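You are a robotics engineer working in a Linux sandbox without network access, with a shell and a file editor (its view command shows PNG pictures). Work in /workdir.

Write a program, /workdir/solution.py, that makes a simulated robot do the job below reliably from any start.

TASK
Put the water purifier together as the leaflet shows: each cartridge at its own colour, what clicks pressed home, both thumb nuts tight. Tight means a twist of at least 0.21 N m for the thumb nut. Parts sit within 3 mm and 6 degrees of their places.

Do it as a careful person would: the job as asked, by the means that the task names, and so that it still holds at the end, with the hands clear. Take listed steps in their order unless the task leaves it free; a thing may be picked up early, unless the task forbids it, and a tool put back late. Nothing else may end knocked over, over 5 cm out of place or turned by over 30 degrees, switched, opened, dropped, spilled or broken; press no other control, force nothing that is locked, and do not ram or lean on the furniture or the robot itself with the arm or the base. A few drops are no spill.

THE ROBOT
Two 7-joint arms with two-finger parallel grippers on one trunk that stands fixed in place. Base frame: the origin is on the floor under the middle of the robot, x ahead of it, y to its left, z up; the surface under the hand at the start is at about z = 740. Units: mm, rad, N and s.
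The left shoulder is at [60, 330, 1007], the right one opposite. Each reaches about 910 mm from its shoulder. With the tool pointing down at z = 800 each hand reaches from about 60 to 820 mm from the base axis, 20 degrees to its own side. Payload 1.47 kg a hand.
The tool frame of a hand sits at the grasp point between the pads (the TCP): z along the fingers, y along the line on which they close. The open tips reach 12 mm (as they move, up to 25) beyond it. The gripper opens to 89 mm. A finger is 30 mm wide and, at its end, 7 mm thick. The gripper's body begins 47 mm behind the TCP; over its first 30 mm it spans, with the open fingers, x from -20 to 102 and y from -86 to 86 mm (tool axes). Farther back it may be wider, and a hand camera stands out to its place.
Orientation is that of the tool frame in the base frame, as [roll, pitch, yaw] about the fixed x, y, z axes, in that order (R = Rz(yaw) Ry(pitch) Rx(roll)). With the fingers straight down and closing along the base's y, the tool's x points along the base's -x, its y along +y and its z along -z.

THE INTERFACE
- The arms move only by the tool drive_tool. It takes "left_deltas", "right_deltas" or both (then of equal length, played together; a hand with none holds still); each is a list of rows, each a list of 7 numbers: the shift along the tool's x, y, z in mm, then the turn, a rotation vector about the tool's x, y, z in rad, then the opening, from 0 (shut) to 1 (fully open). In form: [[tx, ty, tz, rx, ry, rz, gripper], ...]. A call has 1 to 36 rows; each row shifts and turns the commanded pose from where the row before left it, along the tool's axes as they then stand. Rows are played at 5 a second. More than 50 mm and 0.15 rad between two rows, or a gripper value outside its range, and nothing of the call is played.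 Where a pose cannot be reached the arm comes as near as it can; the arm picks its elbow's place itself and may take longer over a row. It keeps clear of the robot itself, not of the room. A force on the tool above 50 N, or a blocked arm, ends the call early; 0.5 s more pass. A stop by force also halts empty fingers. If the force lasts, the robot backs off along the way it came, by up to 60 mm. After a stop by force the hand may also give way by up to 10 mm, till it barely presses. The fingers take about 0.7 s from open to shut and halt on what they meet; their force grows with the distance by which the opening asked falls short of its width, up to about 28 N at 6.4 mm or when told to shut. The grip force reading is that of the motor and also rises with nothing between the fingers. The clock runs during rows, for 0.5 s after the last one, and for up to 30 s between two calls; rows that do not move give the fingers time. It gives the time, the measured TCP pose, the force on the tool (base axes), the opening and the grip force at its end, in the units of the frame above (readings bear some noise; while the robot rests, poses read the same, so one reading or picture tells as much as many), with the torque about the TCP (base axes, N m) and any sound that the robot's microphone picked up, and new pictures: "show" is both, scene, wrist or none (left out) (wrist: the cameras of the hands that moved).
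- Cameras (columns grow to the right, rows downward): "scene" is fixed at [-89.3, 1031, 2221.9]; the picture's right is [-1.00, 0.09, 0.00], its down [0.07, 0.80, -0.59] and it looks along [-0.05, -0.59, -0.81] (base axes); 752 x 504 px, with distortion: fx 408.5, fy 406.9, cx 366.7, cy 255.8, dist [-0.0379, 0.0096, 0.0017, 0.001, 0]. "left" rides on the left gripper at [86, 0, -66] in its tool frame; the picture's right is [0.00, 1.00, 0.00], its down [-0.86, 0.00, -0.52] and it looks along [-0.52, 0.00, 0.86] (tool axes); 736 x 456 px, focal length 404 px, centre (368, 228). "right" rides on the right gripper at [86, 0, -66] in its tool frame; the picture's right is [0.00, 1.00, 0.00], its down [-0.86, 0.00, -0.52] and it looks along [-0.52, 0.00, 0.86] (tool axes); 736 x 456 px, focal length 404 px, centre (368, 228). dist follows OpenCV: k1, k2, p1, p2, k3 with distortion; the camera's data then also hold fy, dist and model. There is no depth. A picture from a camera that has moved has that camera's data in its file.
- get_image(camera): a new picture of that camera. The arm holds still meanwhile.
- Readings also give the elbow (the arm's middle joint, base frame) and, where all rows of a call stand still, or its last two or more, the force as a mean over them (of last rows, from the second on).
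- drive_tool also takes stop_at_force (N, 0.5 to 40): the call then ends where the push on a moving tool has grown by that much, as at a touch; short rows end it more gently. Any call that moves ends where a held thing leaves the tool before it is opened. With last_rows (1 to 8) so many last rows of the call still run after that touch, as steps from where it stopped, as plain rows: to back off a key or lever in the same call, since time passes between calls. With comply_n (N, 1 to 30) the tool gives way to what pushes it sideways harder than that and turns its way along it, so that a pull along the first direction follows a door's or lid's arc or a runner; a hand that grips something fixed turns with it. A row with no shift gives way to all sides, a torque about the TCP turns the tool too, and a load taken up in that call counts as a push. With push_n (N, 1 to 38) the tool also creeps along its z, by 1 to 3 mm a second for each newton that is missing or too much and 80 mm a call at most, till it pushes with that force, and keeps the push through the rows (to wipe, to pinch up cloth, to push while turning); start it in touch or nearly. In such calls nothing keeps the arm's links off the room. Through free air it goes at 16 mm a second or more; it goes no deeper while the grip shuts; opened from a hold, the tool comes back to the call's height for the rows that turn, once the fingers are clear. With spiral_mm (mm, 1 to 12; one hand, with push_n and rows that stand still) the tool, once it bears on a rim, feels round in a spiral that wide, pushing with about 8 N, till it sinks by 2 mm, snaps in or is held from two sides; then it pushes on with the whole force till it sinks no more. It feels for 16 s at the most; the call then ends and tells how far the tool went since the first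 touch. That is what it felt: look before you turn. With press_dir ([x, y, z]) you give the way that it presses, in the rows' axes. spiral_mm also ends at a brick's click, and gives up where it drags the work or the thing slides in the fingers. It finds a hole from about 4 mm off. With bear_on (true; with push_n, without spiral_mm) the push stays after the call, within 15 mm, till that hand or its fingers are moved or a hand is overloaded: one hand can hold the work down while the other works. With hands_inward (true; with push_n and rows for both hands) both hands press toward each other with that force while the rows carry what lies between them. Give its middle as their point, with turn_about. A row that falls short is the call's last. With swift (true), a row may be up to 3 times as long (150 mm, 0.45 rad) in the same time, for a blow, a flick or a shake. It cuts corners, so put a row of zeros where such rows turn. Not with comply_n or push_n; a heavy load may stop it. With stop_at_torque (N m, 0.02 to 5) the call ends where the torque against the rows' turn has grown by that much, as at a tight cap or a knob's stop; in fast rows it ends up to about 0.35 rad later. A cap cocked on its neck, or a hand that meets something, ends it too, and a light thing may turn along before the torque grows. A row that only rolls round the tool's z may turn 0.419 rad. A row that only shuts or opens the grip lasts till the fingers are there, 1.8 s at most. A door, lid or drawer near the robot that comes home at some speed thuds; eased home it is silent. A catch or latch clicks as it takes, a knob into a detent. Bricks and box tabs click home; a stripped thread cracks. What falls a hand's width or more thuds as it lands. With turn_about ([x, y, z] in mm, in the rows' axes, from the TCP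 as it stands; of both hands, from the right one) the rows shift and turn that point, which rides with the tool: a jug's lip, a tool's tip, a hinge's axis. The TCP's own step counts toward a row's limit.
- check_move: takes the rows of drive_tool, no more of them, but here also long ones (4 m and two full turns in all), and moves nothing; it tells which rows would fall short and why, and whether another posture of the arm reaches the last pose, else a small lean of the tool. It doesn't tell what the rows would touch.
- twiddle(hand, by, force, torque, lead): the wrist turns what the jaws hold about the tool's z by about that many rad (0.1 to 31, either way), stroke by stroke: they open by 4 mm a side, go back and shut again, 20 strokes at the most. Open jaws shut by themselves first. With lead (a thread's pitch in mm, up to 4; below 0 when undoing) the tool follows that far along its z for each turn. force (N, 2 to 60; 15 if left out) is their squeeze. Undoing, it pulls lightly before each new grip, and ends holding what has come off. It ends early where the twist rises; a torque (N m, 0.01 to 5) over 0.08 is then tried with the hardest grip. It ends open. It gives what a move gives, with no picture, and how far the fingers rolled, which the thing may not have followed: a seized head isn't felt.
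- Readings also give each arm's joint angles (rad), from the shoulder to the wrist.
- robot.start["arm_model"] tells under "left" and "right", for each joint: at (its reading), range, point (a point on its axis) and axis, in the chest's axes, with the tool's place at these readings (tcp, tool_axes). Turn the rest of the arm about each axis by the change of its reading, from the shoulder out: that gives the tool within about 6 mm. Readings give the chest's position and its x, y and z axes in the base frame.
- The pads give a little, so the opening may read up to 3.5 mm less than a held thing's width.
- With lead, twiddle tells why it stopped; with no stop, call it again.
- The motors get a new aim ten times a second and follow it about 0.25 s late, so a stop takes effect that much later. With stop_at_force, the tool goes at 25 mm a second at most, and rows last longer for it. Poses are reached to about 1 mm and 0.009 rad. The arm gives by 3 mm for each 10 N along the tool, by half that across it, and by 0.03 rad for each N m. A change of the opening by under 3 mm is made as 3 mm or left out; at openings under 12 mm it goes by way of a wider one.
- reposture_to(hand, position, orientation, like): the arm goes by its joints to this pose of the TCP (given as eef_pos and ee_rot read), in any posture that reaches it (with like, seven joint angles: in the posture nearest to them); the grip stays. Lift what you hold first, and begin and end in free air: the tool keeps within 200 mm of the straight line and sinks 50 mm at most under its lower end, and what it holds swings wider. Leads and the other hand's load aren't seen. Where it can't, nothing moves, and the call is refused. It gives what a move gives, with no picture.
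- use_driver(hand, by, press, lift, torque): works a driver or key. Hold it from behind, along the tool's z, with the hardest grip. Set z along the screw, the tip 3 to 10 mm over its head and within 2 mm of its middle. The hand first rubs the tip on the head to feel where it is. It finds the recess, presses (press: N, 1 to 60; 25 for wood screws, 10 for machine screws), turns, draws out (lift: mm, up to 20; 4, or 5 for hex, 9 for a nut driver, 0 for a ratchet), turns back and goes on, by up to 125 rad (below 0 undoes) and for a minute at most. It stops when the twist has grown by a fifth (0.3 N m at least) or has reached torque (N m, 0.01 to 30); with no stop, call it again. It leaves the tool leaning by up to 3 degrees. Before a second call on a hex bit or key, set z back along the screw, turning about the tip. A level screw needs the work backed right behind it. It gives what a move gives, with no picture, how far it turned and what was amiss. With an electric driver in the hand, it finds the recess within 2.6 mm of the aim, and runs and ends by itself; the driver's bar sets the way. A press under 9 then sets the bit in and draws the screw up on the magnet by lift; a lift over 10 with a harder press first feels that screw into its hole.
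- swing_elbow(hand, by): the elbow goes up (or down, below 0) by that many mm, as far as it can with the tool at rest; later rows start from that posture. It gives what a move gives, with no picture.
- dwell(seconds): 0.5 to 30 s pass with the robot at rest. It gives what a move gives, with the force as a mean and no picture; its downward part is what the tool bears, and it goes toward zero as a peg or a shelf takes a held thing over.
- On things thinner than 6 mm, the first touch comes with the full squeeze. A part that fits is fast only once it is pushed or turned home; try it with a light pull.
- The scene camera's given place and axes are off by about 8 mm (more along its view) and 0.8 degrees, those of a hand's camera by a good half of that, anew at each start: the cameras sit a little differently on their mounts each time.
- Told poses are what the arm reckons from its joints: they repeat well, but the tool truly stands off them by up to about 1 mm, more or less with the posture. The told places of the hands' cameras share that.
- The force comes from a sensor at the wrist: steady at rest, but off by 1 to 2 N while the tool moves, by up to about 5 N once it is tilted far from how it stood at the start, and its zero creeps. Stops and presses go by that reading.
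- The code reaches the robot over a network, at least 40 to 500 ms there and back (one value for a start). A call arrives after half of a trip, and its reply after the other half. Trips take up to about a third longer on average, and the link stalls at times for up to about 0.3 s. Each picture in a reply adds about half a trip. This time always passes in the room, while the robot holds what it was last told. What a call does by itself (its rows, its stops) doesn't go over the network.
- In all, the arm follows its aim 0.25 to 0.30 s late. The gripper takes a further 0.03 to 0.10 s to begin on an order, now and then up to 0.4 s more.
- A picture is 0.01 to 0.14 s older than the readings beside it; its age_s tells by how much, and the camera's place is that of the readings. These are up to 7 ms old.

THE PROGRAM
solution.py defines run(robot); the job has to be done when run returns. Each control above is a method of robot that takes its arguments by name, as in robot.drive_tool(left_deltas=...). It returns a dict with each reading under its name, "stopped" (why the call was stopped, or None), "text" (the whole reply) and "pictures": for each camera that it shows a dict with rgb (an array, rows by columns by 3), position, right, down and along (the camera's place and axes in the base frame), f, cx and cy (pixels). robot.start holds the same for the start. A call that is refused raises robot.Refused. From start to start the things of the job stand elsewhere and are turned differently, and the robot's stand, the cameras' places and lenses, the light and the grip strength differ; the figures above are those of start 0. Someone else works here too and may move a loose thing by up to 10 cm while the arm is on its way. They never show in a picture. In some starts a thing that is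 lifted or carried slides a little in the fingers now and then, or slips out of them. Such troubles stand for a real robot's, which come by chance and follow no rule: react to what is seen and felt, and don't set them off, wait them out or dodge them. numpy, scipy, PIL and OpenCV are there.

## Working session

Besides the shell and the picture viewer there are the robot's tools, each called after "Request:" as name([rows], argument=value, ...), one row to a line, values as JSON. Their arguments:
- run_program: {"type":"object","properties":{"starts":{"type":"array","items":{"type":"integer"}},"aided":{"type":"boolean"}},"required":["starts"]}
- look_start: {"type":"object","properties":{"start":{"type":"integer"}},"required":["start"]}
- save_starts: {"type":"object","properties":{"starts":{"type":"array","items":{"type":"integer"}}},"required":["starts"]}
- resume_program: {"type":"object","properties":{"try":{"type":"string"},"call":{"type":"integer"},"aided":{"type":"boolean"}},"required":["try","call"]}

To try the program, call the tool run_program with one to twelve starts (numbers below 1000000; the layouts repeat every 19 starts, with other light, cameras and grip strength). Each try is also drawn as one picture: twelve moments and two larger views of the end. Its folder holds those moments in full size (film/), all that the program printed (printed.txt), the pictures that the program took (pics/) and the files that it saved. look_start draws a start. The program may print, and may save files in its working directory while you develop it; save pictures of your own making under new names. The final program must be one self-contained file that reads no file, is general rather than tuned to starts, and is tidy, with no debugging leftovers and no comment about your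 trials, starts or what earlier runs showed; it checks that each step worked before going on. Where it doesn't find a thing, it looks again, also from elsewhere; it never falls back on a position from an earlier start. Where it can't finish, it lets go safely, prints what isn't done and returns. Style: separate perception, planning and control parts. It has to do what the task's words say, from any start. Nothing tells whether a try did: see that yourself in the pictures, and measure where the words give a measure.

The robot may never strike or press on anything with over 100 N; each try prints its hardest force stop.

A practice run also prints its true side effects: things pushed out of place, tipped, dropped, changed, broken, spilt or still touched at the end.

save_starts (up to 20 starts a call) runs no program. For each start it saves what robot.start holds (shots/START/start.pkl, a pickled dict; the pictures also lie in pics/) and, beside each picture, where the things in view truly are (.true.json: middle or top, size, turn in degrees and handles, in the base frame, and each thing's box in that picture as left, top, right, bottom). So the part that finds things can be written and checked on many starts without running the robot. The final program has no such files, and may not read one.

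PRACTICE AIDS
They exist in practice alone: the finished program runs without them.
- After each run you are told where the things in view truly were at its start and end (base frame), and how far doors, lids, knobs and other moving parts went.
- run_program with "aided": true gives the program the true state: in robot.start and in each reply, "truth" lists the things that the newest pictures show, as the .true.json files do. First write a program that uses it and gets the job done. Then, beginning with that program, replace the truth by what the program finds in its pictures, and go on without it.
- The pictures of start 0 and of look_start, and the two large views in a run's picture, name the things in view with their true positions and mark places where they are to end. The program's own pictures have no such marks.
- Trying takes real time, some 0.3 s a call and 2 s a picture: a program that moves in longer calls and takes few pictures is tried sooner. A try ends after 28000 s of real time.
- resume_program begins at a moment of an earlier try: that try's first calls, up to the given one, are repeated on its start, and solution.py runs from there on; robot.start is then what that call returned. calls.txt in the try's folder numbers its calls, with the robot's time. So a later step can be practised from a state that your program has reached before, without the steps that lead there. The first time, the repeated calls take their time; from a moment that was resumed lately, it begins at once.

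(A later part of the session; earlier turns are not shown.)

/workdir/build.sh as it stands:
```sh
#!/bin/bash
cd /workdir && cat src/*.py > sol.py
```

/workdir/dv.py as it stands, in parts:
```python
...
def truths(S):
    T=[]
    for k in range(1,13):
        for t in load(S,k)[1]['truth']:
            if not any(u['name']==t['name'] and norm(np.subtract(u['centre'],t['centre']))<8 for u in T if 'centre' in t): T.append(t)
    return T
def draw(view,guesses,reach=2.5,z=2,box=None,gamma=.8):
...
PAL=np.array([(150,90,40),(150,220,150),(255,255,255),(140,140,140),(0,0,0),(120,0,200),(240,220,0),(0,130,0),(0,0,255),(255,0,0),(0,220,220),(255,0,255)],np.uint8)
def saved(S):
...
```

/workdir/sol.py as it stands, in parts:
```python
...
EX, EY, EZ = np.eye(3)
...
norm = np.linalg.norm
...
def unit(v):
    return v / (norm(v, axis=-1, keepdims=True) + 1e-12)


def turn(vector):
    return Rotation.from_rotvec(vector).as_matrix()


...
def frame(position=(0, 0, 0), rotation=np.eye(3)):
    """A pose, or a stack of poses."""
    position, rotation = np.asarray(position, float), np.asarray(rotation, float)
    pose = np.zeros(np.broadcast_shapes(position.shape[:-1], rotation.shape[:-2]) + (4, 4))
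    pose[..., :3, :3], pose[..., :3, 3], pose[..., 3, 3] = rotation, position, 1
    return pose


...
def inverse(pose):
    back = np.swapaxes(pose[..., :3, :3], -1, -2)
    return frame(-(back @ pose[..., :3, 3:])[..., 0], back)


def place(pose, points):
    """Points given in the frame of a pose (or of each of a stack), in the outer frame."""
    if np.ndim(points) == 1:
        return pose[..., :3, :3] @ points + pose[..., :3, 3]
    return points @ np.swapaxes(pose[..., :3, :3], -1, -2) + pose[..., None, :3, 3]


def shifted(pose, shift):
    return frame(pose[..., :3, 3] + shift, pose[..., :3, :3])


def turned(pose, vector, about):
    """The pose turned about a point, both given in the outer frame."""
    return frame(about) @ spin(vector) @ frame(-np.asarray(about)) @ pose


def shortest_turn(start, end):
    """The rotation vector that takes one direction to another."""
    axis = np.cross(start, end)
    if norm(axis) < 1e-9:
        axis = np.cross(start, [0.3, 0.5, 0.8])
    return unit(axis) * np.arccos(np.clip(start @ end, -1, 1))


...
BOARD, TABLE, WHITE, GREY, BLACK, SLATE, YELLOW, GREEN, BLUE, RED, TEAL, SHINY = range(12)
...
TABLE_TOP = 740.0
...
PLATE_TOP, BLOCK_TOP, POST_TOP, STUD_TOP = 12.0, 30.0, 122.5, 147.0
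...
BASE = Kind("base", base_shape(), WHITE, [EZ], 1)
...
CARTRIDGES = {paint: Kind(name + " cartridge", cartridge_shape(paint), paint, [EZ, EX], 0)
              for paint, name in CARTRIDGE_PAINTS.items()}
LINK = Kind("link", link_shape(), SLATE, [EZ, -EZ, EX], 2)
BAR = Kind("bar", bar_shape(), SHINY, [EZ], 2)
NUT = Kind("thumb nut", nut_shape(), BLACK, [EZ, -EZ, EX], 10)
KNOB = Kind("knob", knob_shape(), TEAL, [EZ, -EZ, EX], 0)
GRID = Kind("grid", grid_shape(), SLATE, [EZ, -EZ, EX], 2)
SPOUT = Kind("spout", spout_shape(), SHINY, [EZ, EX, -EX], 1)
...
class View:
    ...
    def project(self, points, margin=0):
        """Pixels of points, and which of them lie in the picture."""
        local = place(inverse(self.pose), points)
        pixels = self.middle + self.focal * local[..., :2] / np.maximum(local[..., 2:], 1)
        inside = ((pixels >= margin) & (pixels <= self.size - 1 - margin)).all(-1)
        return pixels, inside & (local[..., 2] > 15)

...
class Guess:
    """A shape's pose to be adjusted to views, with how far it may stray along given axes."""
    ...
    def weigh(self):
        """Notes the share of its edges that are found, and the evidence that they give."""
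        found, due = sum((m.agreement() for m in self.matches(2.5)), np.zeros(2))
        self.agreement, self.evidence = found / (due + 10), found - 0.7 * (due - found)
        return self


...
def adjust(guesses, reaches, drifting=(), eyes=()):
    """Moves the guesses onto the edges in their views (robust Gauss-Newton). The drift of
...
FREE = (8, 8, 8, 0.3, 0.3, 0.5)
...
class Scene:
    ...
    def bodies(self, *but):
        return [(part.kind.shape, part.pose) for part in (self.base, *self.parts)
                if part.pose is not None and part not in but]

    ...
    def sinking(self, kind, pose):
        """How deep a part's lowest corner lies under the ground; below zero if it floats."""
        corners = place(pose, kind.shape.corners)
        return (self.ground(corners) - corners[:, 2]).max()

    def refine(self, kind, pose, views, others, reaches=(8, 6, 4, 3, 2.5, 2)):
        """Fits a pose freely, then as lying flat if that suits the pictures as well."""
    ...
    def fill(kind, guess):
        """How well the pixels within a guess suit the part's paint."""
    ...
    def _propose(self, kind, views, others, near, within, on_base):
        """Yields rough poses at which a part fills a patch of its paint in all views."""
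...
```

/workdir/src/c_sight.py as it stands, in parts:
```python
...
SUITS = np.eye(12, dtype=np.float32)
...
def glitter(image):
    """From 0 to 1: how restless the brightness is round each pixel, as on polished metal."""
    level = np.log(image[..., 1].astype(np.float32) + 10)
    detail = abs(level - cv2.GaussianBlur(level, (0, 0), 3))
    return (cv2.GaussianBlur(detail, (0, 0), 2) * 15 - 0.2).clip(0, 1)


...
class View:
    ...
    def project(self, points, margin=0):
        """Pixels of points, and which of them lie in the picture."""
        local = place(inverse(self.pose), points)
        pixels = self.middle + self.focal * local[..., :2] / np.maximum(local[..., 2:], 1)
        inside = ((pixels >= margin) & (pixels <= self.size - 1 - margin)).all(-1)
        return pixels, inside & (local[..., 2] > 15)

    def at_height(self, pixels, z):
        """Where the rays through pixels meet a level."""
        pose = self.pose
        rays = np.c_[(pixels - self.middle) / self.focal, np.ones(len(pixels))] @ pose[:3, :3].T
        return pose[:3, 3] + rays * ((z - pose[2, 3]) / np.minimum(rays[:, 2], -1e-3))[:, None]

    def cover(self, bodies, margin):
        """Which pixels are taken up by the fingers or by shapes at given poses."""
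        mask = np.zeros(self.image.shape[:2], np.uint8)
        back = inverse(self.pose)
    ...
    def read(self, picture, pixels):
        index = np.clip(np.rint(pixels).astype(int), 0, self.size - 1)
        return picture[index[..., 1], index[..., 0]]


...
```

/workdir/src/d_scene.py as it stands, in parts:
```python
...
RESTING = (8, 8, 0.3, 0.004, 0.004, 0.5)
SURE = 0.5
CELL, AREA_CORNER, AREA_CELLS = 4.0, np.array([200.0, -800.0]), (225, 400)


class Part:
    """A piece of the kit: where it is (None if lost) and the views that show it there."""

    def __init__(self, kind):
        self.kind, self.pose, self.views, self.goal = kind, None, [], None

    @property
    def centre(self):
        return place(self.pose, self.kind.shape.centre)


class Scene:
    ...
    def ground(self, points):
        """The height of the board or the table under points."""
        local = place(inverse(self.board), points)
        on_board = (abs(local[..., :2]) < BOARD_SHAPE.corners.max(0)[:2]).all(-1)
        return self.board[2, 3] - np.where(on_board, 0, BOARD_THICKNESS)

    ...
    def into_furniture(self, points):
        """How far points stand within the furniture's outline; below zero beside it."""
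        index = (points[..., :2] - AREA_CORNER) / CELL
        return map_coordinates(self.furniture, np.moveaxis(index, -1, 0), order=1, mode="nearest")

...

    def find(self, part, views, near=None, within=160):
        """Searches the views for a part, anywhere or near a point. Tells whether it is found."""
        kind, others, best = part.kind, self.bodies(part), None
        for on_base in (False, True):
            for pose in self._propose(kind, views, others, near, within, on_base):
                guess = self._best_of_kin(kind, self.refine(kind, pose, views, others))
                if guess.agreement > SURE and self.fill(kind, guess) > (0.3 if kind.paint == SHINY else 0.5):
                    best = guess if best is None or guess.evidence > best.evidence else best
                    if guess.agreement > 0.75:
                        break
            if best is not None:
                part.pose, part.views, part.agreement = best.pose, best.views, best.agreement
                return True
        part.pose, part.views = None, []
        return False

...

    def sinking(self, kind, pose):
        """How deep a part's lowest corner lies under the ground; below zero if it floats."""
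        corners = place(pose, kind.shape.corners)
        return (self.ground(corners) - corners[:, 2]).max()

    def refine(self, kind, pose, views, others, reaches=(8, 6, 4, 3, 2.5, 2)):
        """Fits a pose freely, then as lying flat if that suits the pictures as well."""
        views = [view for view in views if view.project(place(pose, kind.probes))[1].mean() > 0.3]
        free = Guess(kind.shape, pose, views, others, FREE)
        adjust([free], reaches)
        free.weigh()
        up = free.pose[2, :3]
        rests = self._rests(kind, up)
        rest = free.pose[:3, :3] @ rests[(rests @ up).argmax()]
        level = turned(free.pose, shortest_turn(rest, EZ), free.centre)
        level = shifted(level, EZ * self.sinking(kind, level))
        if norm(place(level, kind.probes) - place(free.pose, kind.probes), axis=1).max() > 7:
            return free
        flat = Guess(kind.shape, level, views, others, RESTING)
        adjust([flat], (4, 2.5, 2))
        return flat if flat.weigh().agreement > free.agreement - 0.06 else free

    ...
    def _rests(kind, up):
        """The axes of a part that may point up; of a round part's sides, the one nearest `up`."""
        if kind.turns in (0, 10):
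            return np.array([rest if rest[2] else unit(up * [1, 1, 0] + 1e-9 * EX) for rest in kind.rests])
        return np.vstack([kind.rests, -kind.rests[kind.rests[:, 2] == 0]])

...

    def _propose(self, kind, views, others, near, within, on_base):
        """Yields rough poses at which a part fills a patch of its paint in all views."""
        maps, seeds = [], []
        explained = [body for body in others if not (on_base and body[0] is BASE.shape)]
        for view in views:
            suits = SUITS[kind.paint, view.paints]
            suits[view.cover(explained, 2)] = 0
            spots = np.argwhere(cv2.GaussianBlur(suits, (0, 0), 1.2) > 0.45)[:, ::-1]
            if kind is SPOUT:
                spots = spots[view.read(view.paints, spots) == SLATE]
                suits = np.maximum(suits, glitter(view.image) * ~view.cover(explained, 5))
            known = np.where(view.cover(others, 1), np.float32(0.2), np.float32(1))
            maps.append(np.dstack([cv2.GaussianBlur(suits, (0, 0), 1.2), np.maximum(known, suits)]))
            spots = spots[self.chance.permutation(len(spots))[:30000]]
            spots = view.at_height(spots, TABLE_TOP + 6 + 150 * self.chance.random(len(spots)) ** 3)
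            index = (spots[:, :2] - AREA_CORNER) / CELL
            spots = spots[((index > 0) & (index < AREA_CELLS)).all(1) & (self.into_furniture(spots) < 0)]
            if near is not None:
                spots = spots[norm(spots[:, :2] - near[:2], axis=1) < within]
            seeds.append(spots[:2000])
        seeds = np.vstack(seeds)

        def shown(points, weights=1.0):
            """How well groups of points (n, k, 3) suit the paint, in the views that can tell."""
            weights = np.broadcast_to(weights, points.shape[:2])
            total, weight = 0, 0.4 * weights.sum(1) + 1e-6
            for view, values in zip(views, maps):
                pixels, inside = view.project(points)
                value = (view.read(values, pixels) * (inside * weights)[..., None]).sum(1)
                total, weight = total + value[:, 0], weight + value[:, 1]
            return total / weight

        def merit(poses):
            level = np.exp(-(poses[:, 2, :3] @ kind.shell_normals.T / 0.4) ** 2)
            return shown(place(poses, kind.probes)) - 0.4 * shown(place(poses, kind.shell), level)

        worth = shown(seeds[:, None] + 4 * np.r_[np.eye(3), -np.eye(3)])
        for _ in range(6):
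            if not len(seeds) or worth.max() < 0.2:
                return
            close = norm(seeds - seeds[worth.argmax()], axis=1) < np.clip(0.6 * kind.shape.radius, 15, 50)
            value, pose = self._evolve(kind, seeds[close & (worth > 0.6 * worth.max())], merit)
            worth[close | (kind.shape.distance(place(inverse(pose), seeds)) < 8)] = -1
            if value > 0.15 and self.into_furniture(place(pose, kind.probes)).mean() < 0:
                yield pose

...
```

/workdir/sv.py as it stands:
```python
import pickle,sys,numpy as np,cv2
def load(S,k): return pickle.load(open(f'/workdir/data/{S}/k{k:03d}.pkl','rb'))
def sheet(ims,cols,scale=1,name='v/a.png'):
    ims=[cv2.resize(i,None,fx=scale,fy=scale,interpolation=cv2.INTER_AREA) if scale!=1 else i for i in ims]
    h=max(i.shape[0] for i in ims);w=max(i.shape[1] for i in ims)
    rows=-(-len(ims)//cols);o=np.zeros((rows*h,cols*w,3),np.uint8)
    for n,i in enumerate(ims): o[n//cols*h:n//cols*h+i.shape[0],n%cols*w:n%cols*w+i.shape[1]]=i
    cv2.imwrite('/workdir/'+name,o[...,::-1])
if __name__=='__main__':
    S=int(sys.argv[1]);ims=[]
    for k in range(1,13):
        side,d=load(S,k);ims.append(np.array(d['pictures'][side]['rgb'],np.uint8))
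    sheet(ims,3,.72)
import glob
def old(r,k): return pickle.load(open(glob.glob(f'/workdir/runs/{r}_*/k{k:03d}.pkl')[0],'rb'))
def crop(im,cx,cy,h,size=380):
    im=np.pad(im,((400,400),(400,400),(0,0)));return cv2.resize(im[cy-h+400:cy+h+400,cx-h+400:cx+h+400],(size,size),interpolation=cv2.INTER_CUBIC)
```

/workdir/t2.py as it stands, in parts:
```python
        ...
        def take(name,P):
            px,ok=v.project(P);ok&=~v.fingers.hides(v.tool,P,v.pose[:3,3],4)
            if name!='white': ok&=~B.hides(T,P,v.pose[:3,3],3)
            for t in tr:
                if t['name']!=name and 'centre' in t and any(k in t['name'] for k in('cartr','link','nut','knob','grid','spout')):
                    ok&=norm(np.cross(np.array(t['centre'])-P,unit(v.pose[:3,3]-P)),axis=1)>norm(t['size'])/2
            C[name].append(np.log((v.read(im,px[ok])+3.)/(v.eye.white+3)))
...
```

View /workdir/v/a.png

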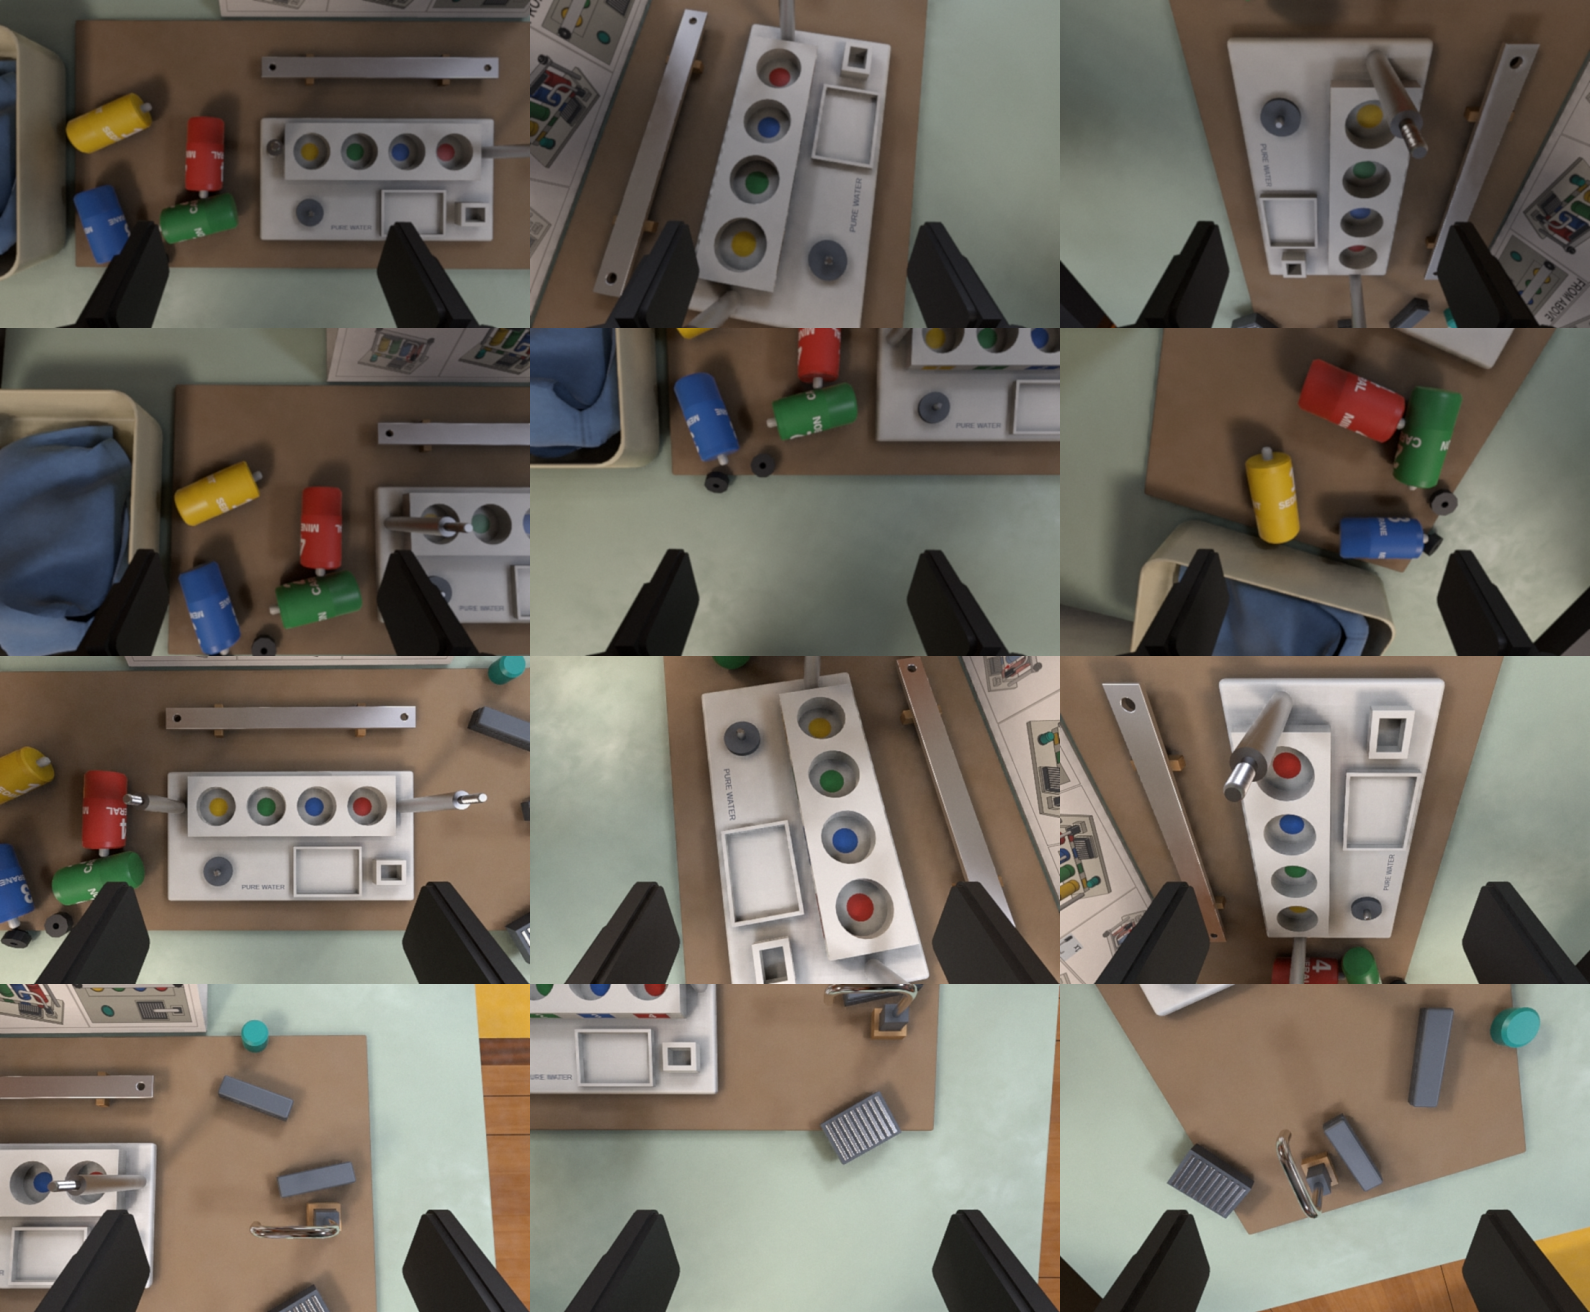

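```bash
cd /workdir && cat > t6.py <<'E'
from dv import *
S=int(sys.argv[1]);sc,V=saved(S);name=sys.argv[2]
for p in sc.parts:
    if p.kind in (GRID,LINK,SPOUT) or p.kind.name==name: p.pose=None
p=[p for p in sc.parts if p.kind.name==name][0];k=p.kind
print([(t['centre'],t['tilt']) for t in truths(S) if name in t['name']])
others=sc.bodies(p)
for pose in sc._propose(k,V,others,None,160,False):
    g=sc.refine(k,pose,V,others)
    print('prop',place(pose,k.shape.centre),pose[2,:3],'->',g.centre,g.pose[2,:3],round(g.agreement,2),round(g.evidence),round(sc.fill(k,g),2))
    if g.agreement>.3 and k is LINK:
        for j in (1,2,3):
            r=sc.refine(k,g.pose@turned(frame(),j*np.pi/2*EY,k.middle),g.views,others);print('      ',r.centre,r.pose[2,:3],round(r.agreement,2),round(r.evidence),round(sc.sinking(k,r.pose),1))
E
export OMP_NUM_THREADS=1; python t6.py 26 grid; python t6.py 21 link; python t6.py 21 spout;python t6.py 24 spout
```

```text
[([493.0, -328.0, 759.0], 0)]
prop [ 727.07 -324.82  777.07] [ 0.98  0.04 -0.22] -> [ 726.53 -324.16  770.16] [ 0.99  0.16 -0.07] 0.6 827 0.9
prop [ 723.01 -327.17  798.02] [ 0.65 -0.73  0.19] -> [ 720.94 -327.57  796.23] [ 0.65 -0.75  0.13] 0.43 31 0.87
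prop [ 774.09 -417.8   775.65] [1. 0. 0.] -> [ 778.5  -419.9   759.14] [1.   0.02 0.01] 0.48 85 0.93
prop [ 601.56 -449.19  775.65] [1. 0. 0.] -> [ 600.27 -452.18  775.64] [1. 0. 0.] 0.11 -493 0.27
prop [ 774.13 -416.    775.65] [1. 0. 0.] -> [ 777.05 -419.57  751.28] [ 1.    0.01 -0.06] 0.55 310 0.93
prop [ 726.58 -325.44  775.65] [1. 0. 0.] -> [ 725.84 -328.94  773.91] [ 1.   -0.03  0.07] 0.59 371 0.9
[([647.0, -426.0, 759.0], 0), ([742.0, -358.0, 759.0], 0)]
prop [ 742.82 -359.78  761.35] [-0.24  0.03  0.97] -> [ 741.69 -358.65  758.59] [-0. -0.  1.] 0.88 729 0.88
       [ 741.35 -358.13  757.86] [-0.99  0.01  0.13] 0.84 664 4.0
       [ 741.39 -358.17  758.47] [ 0.  0. -1.] 0.6 527 0.1
       [ 741.14 -357.95  760.16] [ 1.  -0.  -0.1] 0.74 844 1.1
prop [ 742.03 -359.54  758.57] [ 0.  0. -1.] -> [ 741.38 -358.16  758.46] [-0.  0. -1.] 0.61 546 0.88
       [ 741.31 -358.21  757.91] [ 0.99 -0.01  0.13] 0.85 681 4.1
       [ 741.67 -358.67  758.57] [ 0. -0.  1.] 0.88 725 0.0
       [ 741.11 -357.96  760.23] [-1.   0.  -0.1] 0.75 857 1.1
prop [ 626.16 -413.98  793.12] [-0.89  0.44  0.12] -> [ 626.56 -416.25  794.9 ] [-0.69  0.57  0.44] 0.23 -205 0.52
prop [ 490.97 -405.71  766.01] [0.59 0.03 0.81] -> [ 489.01 -407.66  759.67] [0.58 0.15 0.8 ] 0.15 -246 0.83
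prop [ 487.11 -410.25  768.62] [-0.66  0.12 -0.74] -> [ 484.99 -410.39  766.63] [-0.66  0.07 -0.75] 0.46 90 0.85
       [ 486.04 -409.46  765.04] [ 0.63  0.24 -0.74] 0.36 -75 -1.4
       [ 485.57 -404.82  775.74] [0.59 0.5  0.63] 0.35 -50 -1.6
       [ 484.55 -410.09  767.16] [-0.54  0.29  0.79] 0.21 -186 -0.9
[([605.0, -400.0, 801.0], 4)]
prop [792.76 -55.83 897.19] [0.93 0.32 0.2 ] -> [794.66 -61.57 899.09] [0.87 0.46 0.2 ] 0.25 -256 0.92
prop [ 613.22 -440.63  757.57] [1. 0. 0.] -> [ 613.   -438.03  757.58] [1. 0. 0.] 0.36 -100 0.71
prop [ 487.54 -409.54  801.62] [0. 0. 1.] -> [ 485.56 -409.08  801.64] [ 0. -0.  1.] 0.4 -8 0.87
prop [ 754.49 -379.04  775.7 ] [-0.75  0.67 -0.01] -> [ 759.22 -378.43  770.31] [-0.86  0.5  -0.12] 0.31 -248 0.73
[([605.0, -400.0, 800.0], 4)]
prop [810.37 -64.1  881.4 ] [0.85 0.23 0.48] -> [808.34 -62.36 886.13] [0.81 0.31 0.5 ] 0.17 -618 0.93
prop [ 505.1  -400.62  787.11] [-0.71  0.63  0.32] -> [ 506.63 -399.66  786.32] [-0.69  0.59  0.42] 0.38 -61 0.82
prop [ 504.7  -389.72  801.88] [0. 0. 1.] -> [ 505.13 -395.96  788.91] [-0.09 -0.12  0.99] 0.54 239 0.86
```

```bash
cd /workdir && cat > t7.py <<'E'
from dv import *
ims=[]
for S in map(int,sys.argv[1:]):
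    sc,V=saved(S);c=np.array([t['centre'] for t in truths(S) if t['name']=='spout'][0])
    row=[]
    for v in V[9:12]:
        px,ok=v.project(c);x,y=px.astype(int)
        row+= [crop(v.image,x,y,90,260),crop(PAL[v.paints],x,y,90,260)]
    ims+=row
sheet(ims,6)
E
python t7.py 19 21 24 26
```

```text
(no output)
```

View /workdir/v/a.png

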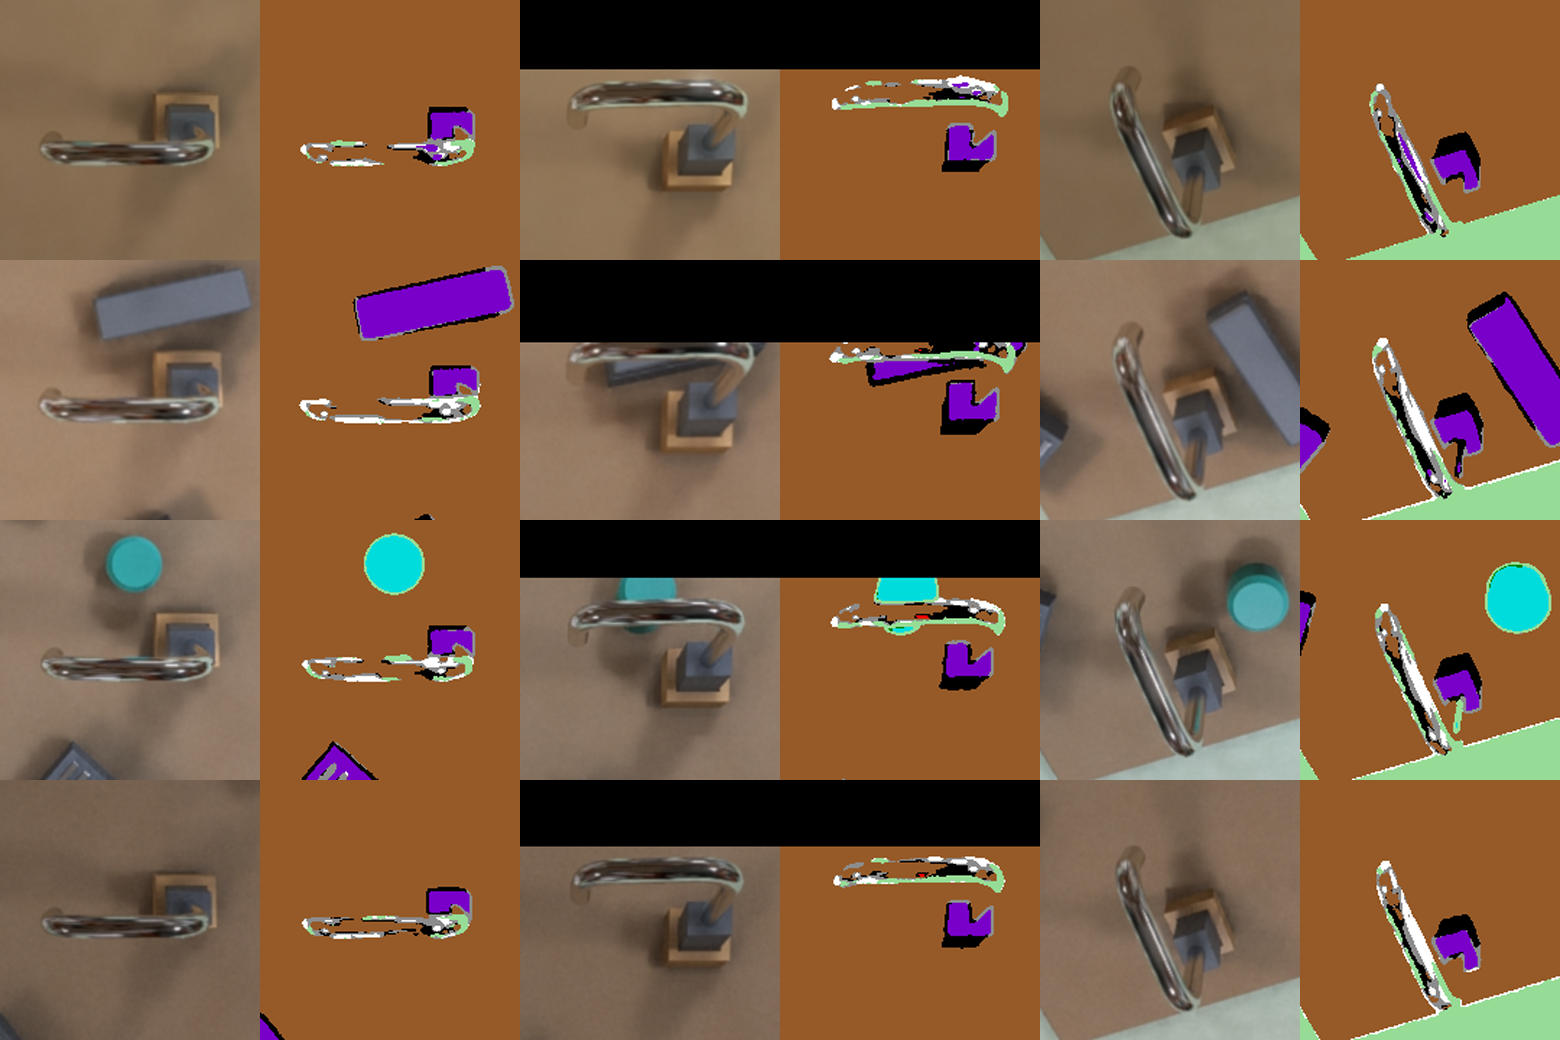

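```bash
cd /workdir && python - <<'E'
s=open('src/d_scene.py').read()
a=s.index("    def find(self, part, views");b=s.index("    def sinking(")
s=s[:a]+'''    def find(self, part, views, near=None, within=160, least=SURE):
        """Searches the views for a part, anywhere or near a point. Tells whether it is found."""
        kind, others, best = part.kind, self.bodies(part), None
        for on_base in (False, True)[:1 + (least <= SURE)]:
            for pose in self._propose(kind, views, others, near, within, on_base):
                guess = self._best_of_kin(kind, self.refine(kind, pose, views, others))
                if guess.agreement > least and self.fill(kind, guess) > (0.3 if kind.paint == SHINY else 0.5):
                    best = guess if best is None or guess.evidence > best.evidence else best
                    if guess.agreement > 0.75:
                        break
            if best is not None:
                part.pose, part.views, part.agreement = best.pose, best.views, best.agreement
                return True
        part.pose, part.views = None, []
        return False

    def find_missing(self, views):
        """Searches for all parts that are not known, the clear cases first."""
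        for least in (0.7, SURE):
            for part in self.parts:
                if part.pose is None:
                    self.find(part, views, least=SURE if part.kind in CARTRIDGES.values() else least)

    def _best_of_kin(self, kind, guess):
        """Tries the poses in which a part would look much the same."""
        if guess.agreement < 0.3 or kind in (SPOUT, BASE):
            return guess
        if kind is BAR:
            changes = [frame(shift * EY) for shift in (-24, -12, 12, 24)]
        elif kind in (LINK, NUT, KNOB):
            axis = EY if kind is LINK else unit(np.cross(guess.pose[2, :3], EZ) + 1e-9 * EX)
            changes = [turned(frame(), k * np.pi / 2 * axis, kind.middle) for k in (1, 2, 3)]
        else:
            changes = [turned(frame(), np.pi * EX, kind.middle)]
        rivals = [guess] + [self.refine(kind, guess.pose @ change, guess.views, guess.others)
                            for change in changes]
        odds = np.array([1 + 0.15 * (r.pose[2, 2] > 0.7) - 0.2 * (self.sinking(kind, r.pose) > 2.5)
                         for r in rivals])
        agreement = odds * [rival.agreement for rival in rivals]
        evidence = odds * [rival.evidence for rival in rivals]
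        return rivals[np.where(agreement > agreement.max() - 0.15, evidence, -np.inf).argmax()]

'''+s[b:]
a=s.index("    def _propose(");
s=s[:a]+'''    def _propose(self, kind, views, others, near, within, on_base):
        """Yields rough poses at which a part fills a patch of its paint in all views."""
        explained = [body for body in others if not (on_base and body[0] is BASE.shape)]
        headroom = STUD_TOP if on_base else 20
        seed_maps, maps, seeds = {}, {}, [np.zeros((0, 3))]
        for view in views:
            free = ~view.cover(explained, 2)
            known = np.where(view.cover(others, 1), np.float32(0.2), np.float32(1))
            suits = patch = SUITS[kind.paint, view.paints] * free
            if kind is SPOUT:
                patch = np.float32(view.paints == SLATE) * free
                suits = np.maximum(suits, glitter(view.image) * ~view.cover(explained, 5))
            seed_maps[view], maps[view] = (np.dstack([cv2.GaussianBlur(m, (0, 0), 1.2), np.maximum(known, m)])
                                           for m in (patch, suits))
            spots = np.argwhere(seed_maps[view][..., 0] > 0.45)[:, ::-1]
            if len(spots):
                spots = spots[self.chance.integers(len(spots), size=min(30000, 4 * len(spots)))]
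                spots = view.at_height(spots, TABLE_TOP + 5 + (headroom + 35) * self.chance.random(len(spots)))
                index = (spots[:, :2] - AREA_CORNER) / CELL
                spots = spots[((index > 0) & (index < AREA_CELLS)).all(1) & (self.into_furniture(spots) < 0)]
                if near is not None:
                    spots = spots[norm(spots[:, :2] - near[:2], axis=1) < within]
                seeds.append(spots[:1200])
        seeds = np.vstack(seeds)
        worth = shown(seed_maps, seeds[:, None] + 4 * np.r_[np.eye(3), -np.eye(3)])
        for _ in range(6):
            seeds, worth = seeds[worth > 0.2], worth[worth > 0.2]
            if not len(seeds):
                return
            top = seeds[worth.argmax()]
            close = norm(seeds - top, axis=1) < np.clip(0.6 * kind.shape.radius, 15, 50)
            facing = {view: m for view, m in maps.items() if view.project(top, -2 * kind.shape.radius)[1]}
            value, pose = self._evolve(kind, seeds[close & (worth > 0.6 * worth.max())], facing, headroom)
            covers = {view: np.dstack([view.cover([(kind.shape, pose)], 3), np.ones_like(m[..., 0])])
                      for view, m in facing.items()}
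            worth[close | (shown(covers, seeds[:, None]) > 0.35)] = 0
            if value > 0.15 and self.into_furniture(place(pose, kind.probes)).mean() < 0:
                yield pose

    def _evolve(self, kind, seeds, maps, headroom):
        """The best pose that a random search finds round the seeds, with its merit."""
        chance, count = self.chance, 900
        ups = np.array([shortest_turn(rest, EZ) for rest in self._rests(kind, EX)])
        rotations = turn(chance.uniform(0, 7, (count, 1)) * EZ) @ turn(ups[chance.integers(len(ups), size=count)])
        flat = chance.random(count) < 0.6
        rotations[~flat] = turn(chance.normal(0, 0.3, ((~flat).sum(), 3))) @ rotations[~flat]
        inner = kind.probes[chance.integers(len(kind.probes), size=count)]
        inner = (kind.shape.solids[1].centre if kind is SPOUT else inner * 0.7 + kind.middle * 0.3) - kind.shape.centre
        centres = seeds[chance.integers(len(seeds), size=count)] - (rotations @ inner[..., None])[..., 0]
        hull = kind.shape.corners[::max(1, len(kind.shape.corners) // 40)]
        for spread_mm in (6, 5, 4, 3, 2, 1.5, 1, 0):
            poses = frame(centres - rotations @ kind.shape.centre, rotations)
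            corners = place(poses, hull)
            sunk = (self.ground(corners) - corners[..., 2]).max(1)
            rise = (sunk - np.where(flat, 0, sunk.clip(-headroom, 2)))[:, None] * EZ
            poses, centres = shifted(poses, rise), centres + rise
            level = np.exp(-(poses[:, 2, :3] @ kind.shell_normals.T / 0.4) ** 2)
            values = (shown(maps, place(poses, kind.probes)) + 0.02 * flat
                      - 0.4 * shown(maps, place(poses, kind.shell), level))
            order = np.argsort(-values)
            if not spread_mm:
                return values[order[0]], poses[order[0]]
            pick = np.repeat(np.r_[order[flat[order]][:int(3 * spread_mm)],
                                   order[~flat[order]][:int(3 * spread_mm)]], 10)
            flat, jolt = flat[pick], chance.normal(0, spread_mm, (len(pick), 6))
            jolt[::10], jolt[flat, 3:5] = 0, 0
            centres = centres[pick] + 0.7 * jolt[:, :3]
            rotations = turn(jolt[:, 3:] / kind.shape.radius) @ rotations[pick]
'''
s=s.replace('''class Part:
''','''def shown(maps, points, weights=1.0):
    """The mean of each view's map (value, weight) over groups of points (n, k, 3)."""
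    weights = np.broadcast_to(weights, points.shape[:2])
    total, weight = 0, 0.4 * weights.sum(1) + 1e-6
    for view, values in maps.items():
        pixels, inside = view.project(points)
        value = np.einsum("nkc,nk->nc", view.read(values, pixels), inside * weights)
        total, weight = total + value[:, 0], weight + value[:, 1]
    return total / weight


class Part:
''')
open('src/d_scene.py','w').write(s)
s=open('src/c_sight.py').read()
s=s.replace('''        local = place(inverse(self.pose), points)
        pixels = self.middle + self.focal * local[..., :2] / np.maximum(local[..., 2:], 1)
        inside = ((pixels >= margin) & (pixels <= self.size - 1 - margin)).all(-1)
        return pixels, inside & (local[..., 2] > 15)
''','''        pose = self.pose
        x, y, z = (pose[:3, :3].T @ (points - pose[:3, 3]).reshape(-1, 3).T).reshape(3, *points.shape[:-1])
        scale = self.focal / np.maximum(z, 1)
        x, y = self.middle[0] + x * scale, self.middle[1] + y * scale
        right, bottom = self.size - 1 - margin
        return np.stack([x, y], -1), (z > 15) & (x >= margin) & (x <= right) & (y >= margin) & (y <= bottom)
''')
s=s.replace('''        index = np.clip(np.rint(pixels).astype(int), 0, self.size - 1)
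        return picture[index[..., 1], index[..., 0]]
''','''        x, y = ((pixels[..., k] + 0.5).clip(0, self.size[k] - 1).astype(np.int32) for k in (0, 1))
        return picture.reshape(-1, *picture.shape[2:]).take(y * self.size[0] + x, 0)
''')
open('src/c_sight.py','w').write(s)
s=open('t3.py').read()
s=s.replace('''    for p in sc.parts:
        f=sc.find(p,V)
        if not f:''','''    sc.find_missing(V)
    for p in sc.parts:
        if p.pose is None:''')
open('t3.py','w').write(s)
E
./build.sh; export OMP_NUM_THREADS=1; (python t3.py 19 20 21 22 23 24 25 26 27 28 > o1.txt 2>&1 &) ; python t3.py 29 30 31 32 33 34 35 36 37 > o2.txt 2>&1; sleep 25; cat o1.txt o2.txt
```

```text
19 True [9.24 0.15] 
   bar err [ -0.59 -28.38  -0.17] tilt 0/0 agree 0.82 t 12.2
20 True [9.51 0.85] 
   yellow cartridge err [  3.68   8.74 -10.14] tilt 167/0 agree 0.60 t 13.2
21 True [10.08  0.07]  t 12.5
22 True [9.57 0.78] 
   bar err [-0.23  9.05 -0.04] tilt 0/0 agree 0.87
   grid err [-0.04  0.26 -3.41] tilt 11/11 agree 0.83 t 10.7
23 True [9.6  0.03] 
   yellow cartridge err [ 8.66 -4.66  0.8 ] tilt 96/90 agree 0.54
   bar err [-0.93  8.19 -0.73] tilt 1/0 agree 0.87 t 12.3
24 True [9.34 0.51]  t 8.9
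25 True [9.87 0.32]  t 12.5
26 True [9.94 0.64]  t 9.3
27 True [9.75 1.39]  t 7.9
28 True [9.05 0.69] 
   bar err [ -0.61 -10.16  -0.59] tilt 0/0 agree 0.85
   thumb nut err [ 3.04 -3.41  9.85] tilt 8/0 agree 0.60 t 13.2
29 True [9.36 0.6 ]  t 11.1
30 True [ 9.17 -0.1 ] 
   link err [-2.52  0.48  4.41] tilt 7/0 agree 0.84 t 8.5
31 True [9.02 0.97] 
   yellow cartridge err [-1.01  0.3   3.22] tilt 1/0 agree 0.82 t 14.4
32 True [9.82 0.24]  t 14.8
33 True [10.9   0.76]  t 10.7
34 True [10.02  0.77] 
   bar err [-0.47 -9.55 -0.2 ] tilt 0/0 agree 0.89 t 10.1
35 True [9.59 0.71] 
   bar err [-0.13 -9.56 -0.06] tilt 1/0 agree 0.87 t 9.2
36 True [ 9.29 -0.03]  t 10.3
37 True [8.96 0.74] 
   spout err [-1.01 -1.2  -2.32] tilt 3/4 agree 0.83 t 11.5
```

```bash
cd /workdir && cat > t7.py <<'E'
from dv import *
sc,V=saved(22);p=sc.parts[5];o=sc.bodies(p)
for sh in (-24,-12,-9,-6,0,12):
    g=sc.refine(BAR,p.pose@frame(sh*EY*np.sign(p.pose[1,1])),V,o);print(sh,g.centre,g.agreement,g.evidence)
ims=[]
for S in (20,23):
    sc,V=saved(S);p=sc.parts[0];g=Guess(p.kind.shape,p.pose,V,sc.bodies(p),FREE)
    for v in (V[0],V[3],V[5]):
        px,ok=v.project(p.centre);x,y=px.astype(int)
        ims+= [draw(v,[g],z=3,box=260),crop(PAL[v.paints],x,y,70,260)]
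sheet(ims,6)
E
python t7.py
```

```text
-24 [754.62 -52.25 764.17] 0.8482187459065423 4599.908502050559
-12 [754.81 -35.29 763.87] 0.9983890622456782 6197.5644904165465
-9 [754.81 -35.29 763.87] 0.9983890457208281 6197.500814449145
-6 [754.81 -35.29 763.87] 0.9983890491779636 6197.514135881008
0 [754.76 -25.94 763.96] 0.8734497766335998 4857.217592136794
12 [754.73 -17.51 764.04] 0.85120997906248 4606.003081087625
```

View /workdir/v/a.png

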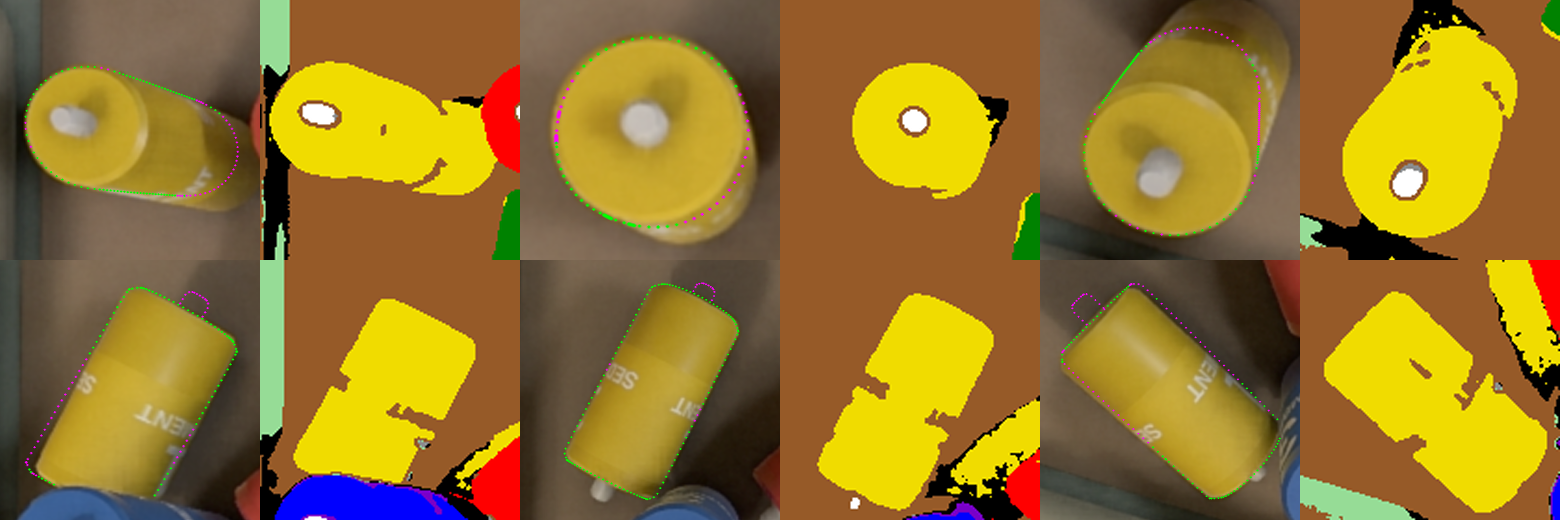

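```bash
cd /workdir && python - <<'E'
s=open('src/d_scene.py').read()
a=s.index("    def find(self, part, views");b=s.index("    def _best_of_kin(")
s=s[:a]+'''    def find(self, part, views, near=None, within=160, least=SURE):
        """Searches the views for a part, anywhere or near a point. Tells whether it is found."""
        kind, others = part.kind, self.bodies(part)
        known = [] if part.pose is None else [part.pose]
        part.pose, part.views, best = None, [], None
        for on_base in (False, True)[:1 + (least <= SURE)]:
            for pose in itertools.chain(known, self._propose(kind, views, others, near, within, on_base)):
                guess = self._best_of_kin(kind, self.refine(kind, pose, views, others))
                if self.convincing(kind, guess, least):
                    best = guess if best is None or guess.evidence > best.evidence else best
                    if guess.agreement > CLEAR:
                        break
            if best is not None:
                part.take(best)
                return True
        return False

    def find_missing(self, views):
        """Searches for all parts that are not known: the clear cases first, the doubtful twice."""
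        missing = [part for part in self.parts if part.pose is None]
        for part in missing:
            self.find(part, views, least=SURE if part.kind in CARTRIDGES.values() else 0.7)
        for part in missing + missing:
            if part.pose is None or part.agreement < CLEAR:
                self.find(part, views)

    def convincing(self, kind, guess, least=SURE):
        return guess.agreement > least and self.fill(kind, guess) > (0.3 if kind.paint == SHINY else 0.5)

'''+s[b:]
s=s.replace('''        return rivals[np.where(agreement > agreement.max() - 0.15, evidence, -np.inf).argmax()]
''','''        best = rivals[np.where(agreement > agreement.max() - 0.15, evidence, -np.inf).argmax()]
        return self._best_of_kin(kind, best) if best.evidence > 1.02 * abs(guess.evidence) else best
''')
s=s.replace("changes = [frame(shift * EY) for shift in (-24, -12, 12, 24)]","changes = [frame(shift * EY) for shift in (-27, -18, -9, 9, 18, 27)]")
s=s.replace('''        if norm(place(level, kind.probes) - place(free.pose, kind.probes), axis=1).max() > 7:
            return free
        flat = Guess(kind.shape, level, views, others, RESTING)
        adjust([flat], (4, 2.5, 2))
''','''        far = norm(place(level, kind.probes) - place(free.pose, kind.probes), axis=1).max() > 7
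        if far and not 0.3 < free.agreement < CLEAR:
            return free
        flat = Guess(kind.shape, level, views, others, RESTING)
        adjust([flat], reaches if far else (4, 2.5, 2))
''')
s=s.replace("return flat if flat.weigh().agreement > free.agreement - 0.06 else free","return flat if flat.weigh().agreement > free.agreement - (0 if far else 0.06) else free")
s=s.replace("SURE = 0.5\n","SURE, CLEAR = 0.5, 0.75\n")
s=s.replace('''        self.kind, self.pose, self.views, self.goal = kind, None, [], None
''','''        self.kind, self.pose, self.views, self.agreement, self.goal = kind, None, [], 0.0, None

    def take(self, guess):
        self.pose, self.views, self.agreement = guess.pose, guess.views, guess.agreement
''')
open('src/d_scene.py','w').write(s)
E
./build.sh; export OMP_NUM_THREADS=1; (python t3.py 19 20 21 22 23 24 25 26 27 28 > o1.txt 2>&1 &) ; python t3.py 29 30 31 32 33 34 35 36 37 > o2.txt 2>&1; sleep 25; cat o1.txt o2.txt
```

```text
19 True [9.24 0.15]  t 32.7
20 True [9.51 0.85]  t 20.1
21 True [10.08  0.07]  t 42.5
22 True [9.57 0.78]  t 25.9
23 True [9.6  0.03]  t 36.0
24 True [9.34 0.51]  t 11.3
25 True [9.87 0.32]  t 29.7
26 True [9.94 0.64]  t 18.7
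27 True [9.75 1.39]  t 12.0
28 True [9.05 0.69] 
   yellow cartridge err [-0.25 -1.26  3.51] tilt 0/0 agree 0.72
   thumb nut err [ 0.6  -1.46  2.15] tilt 5/0 agree 0.76 t 33.9
29 True [9.36 0.6 ]  t 33.2
30 True [ 9.17 -0.1 ] 
   link err [-2.52  0.48  4.41] tilt 7/0 agree 0.84 t 10.5
31 True [9.02 0.97] 
   yellow cartridge err [-1.01  0.3   3.22] tilt 1/0 agree 0.82 t 37.8
32 True [9.82 0.24] 
   bar err [ 2.02  1.07 -4.42] tilt 16/0 agree 0.90 t 46.7
33 True [10.9   0.76]  t 19.8
34 True [10.02  0.77]  t 19.0
35 True [9.59 0.71]  t 14.1
36 True [ 9.29 -0.03]  t 21.0
37 True [8.96 0.74] 
   spout err [-1.01 -1.2  -2.32] tilt 3/4 agree 0.83 t 37.8
```

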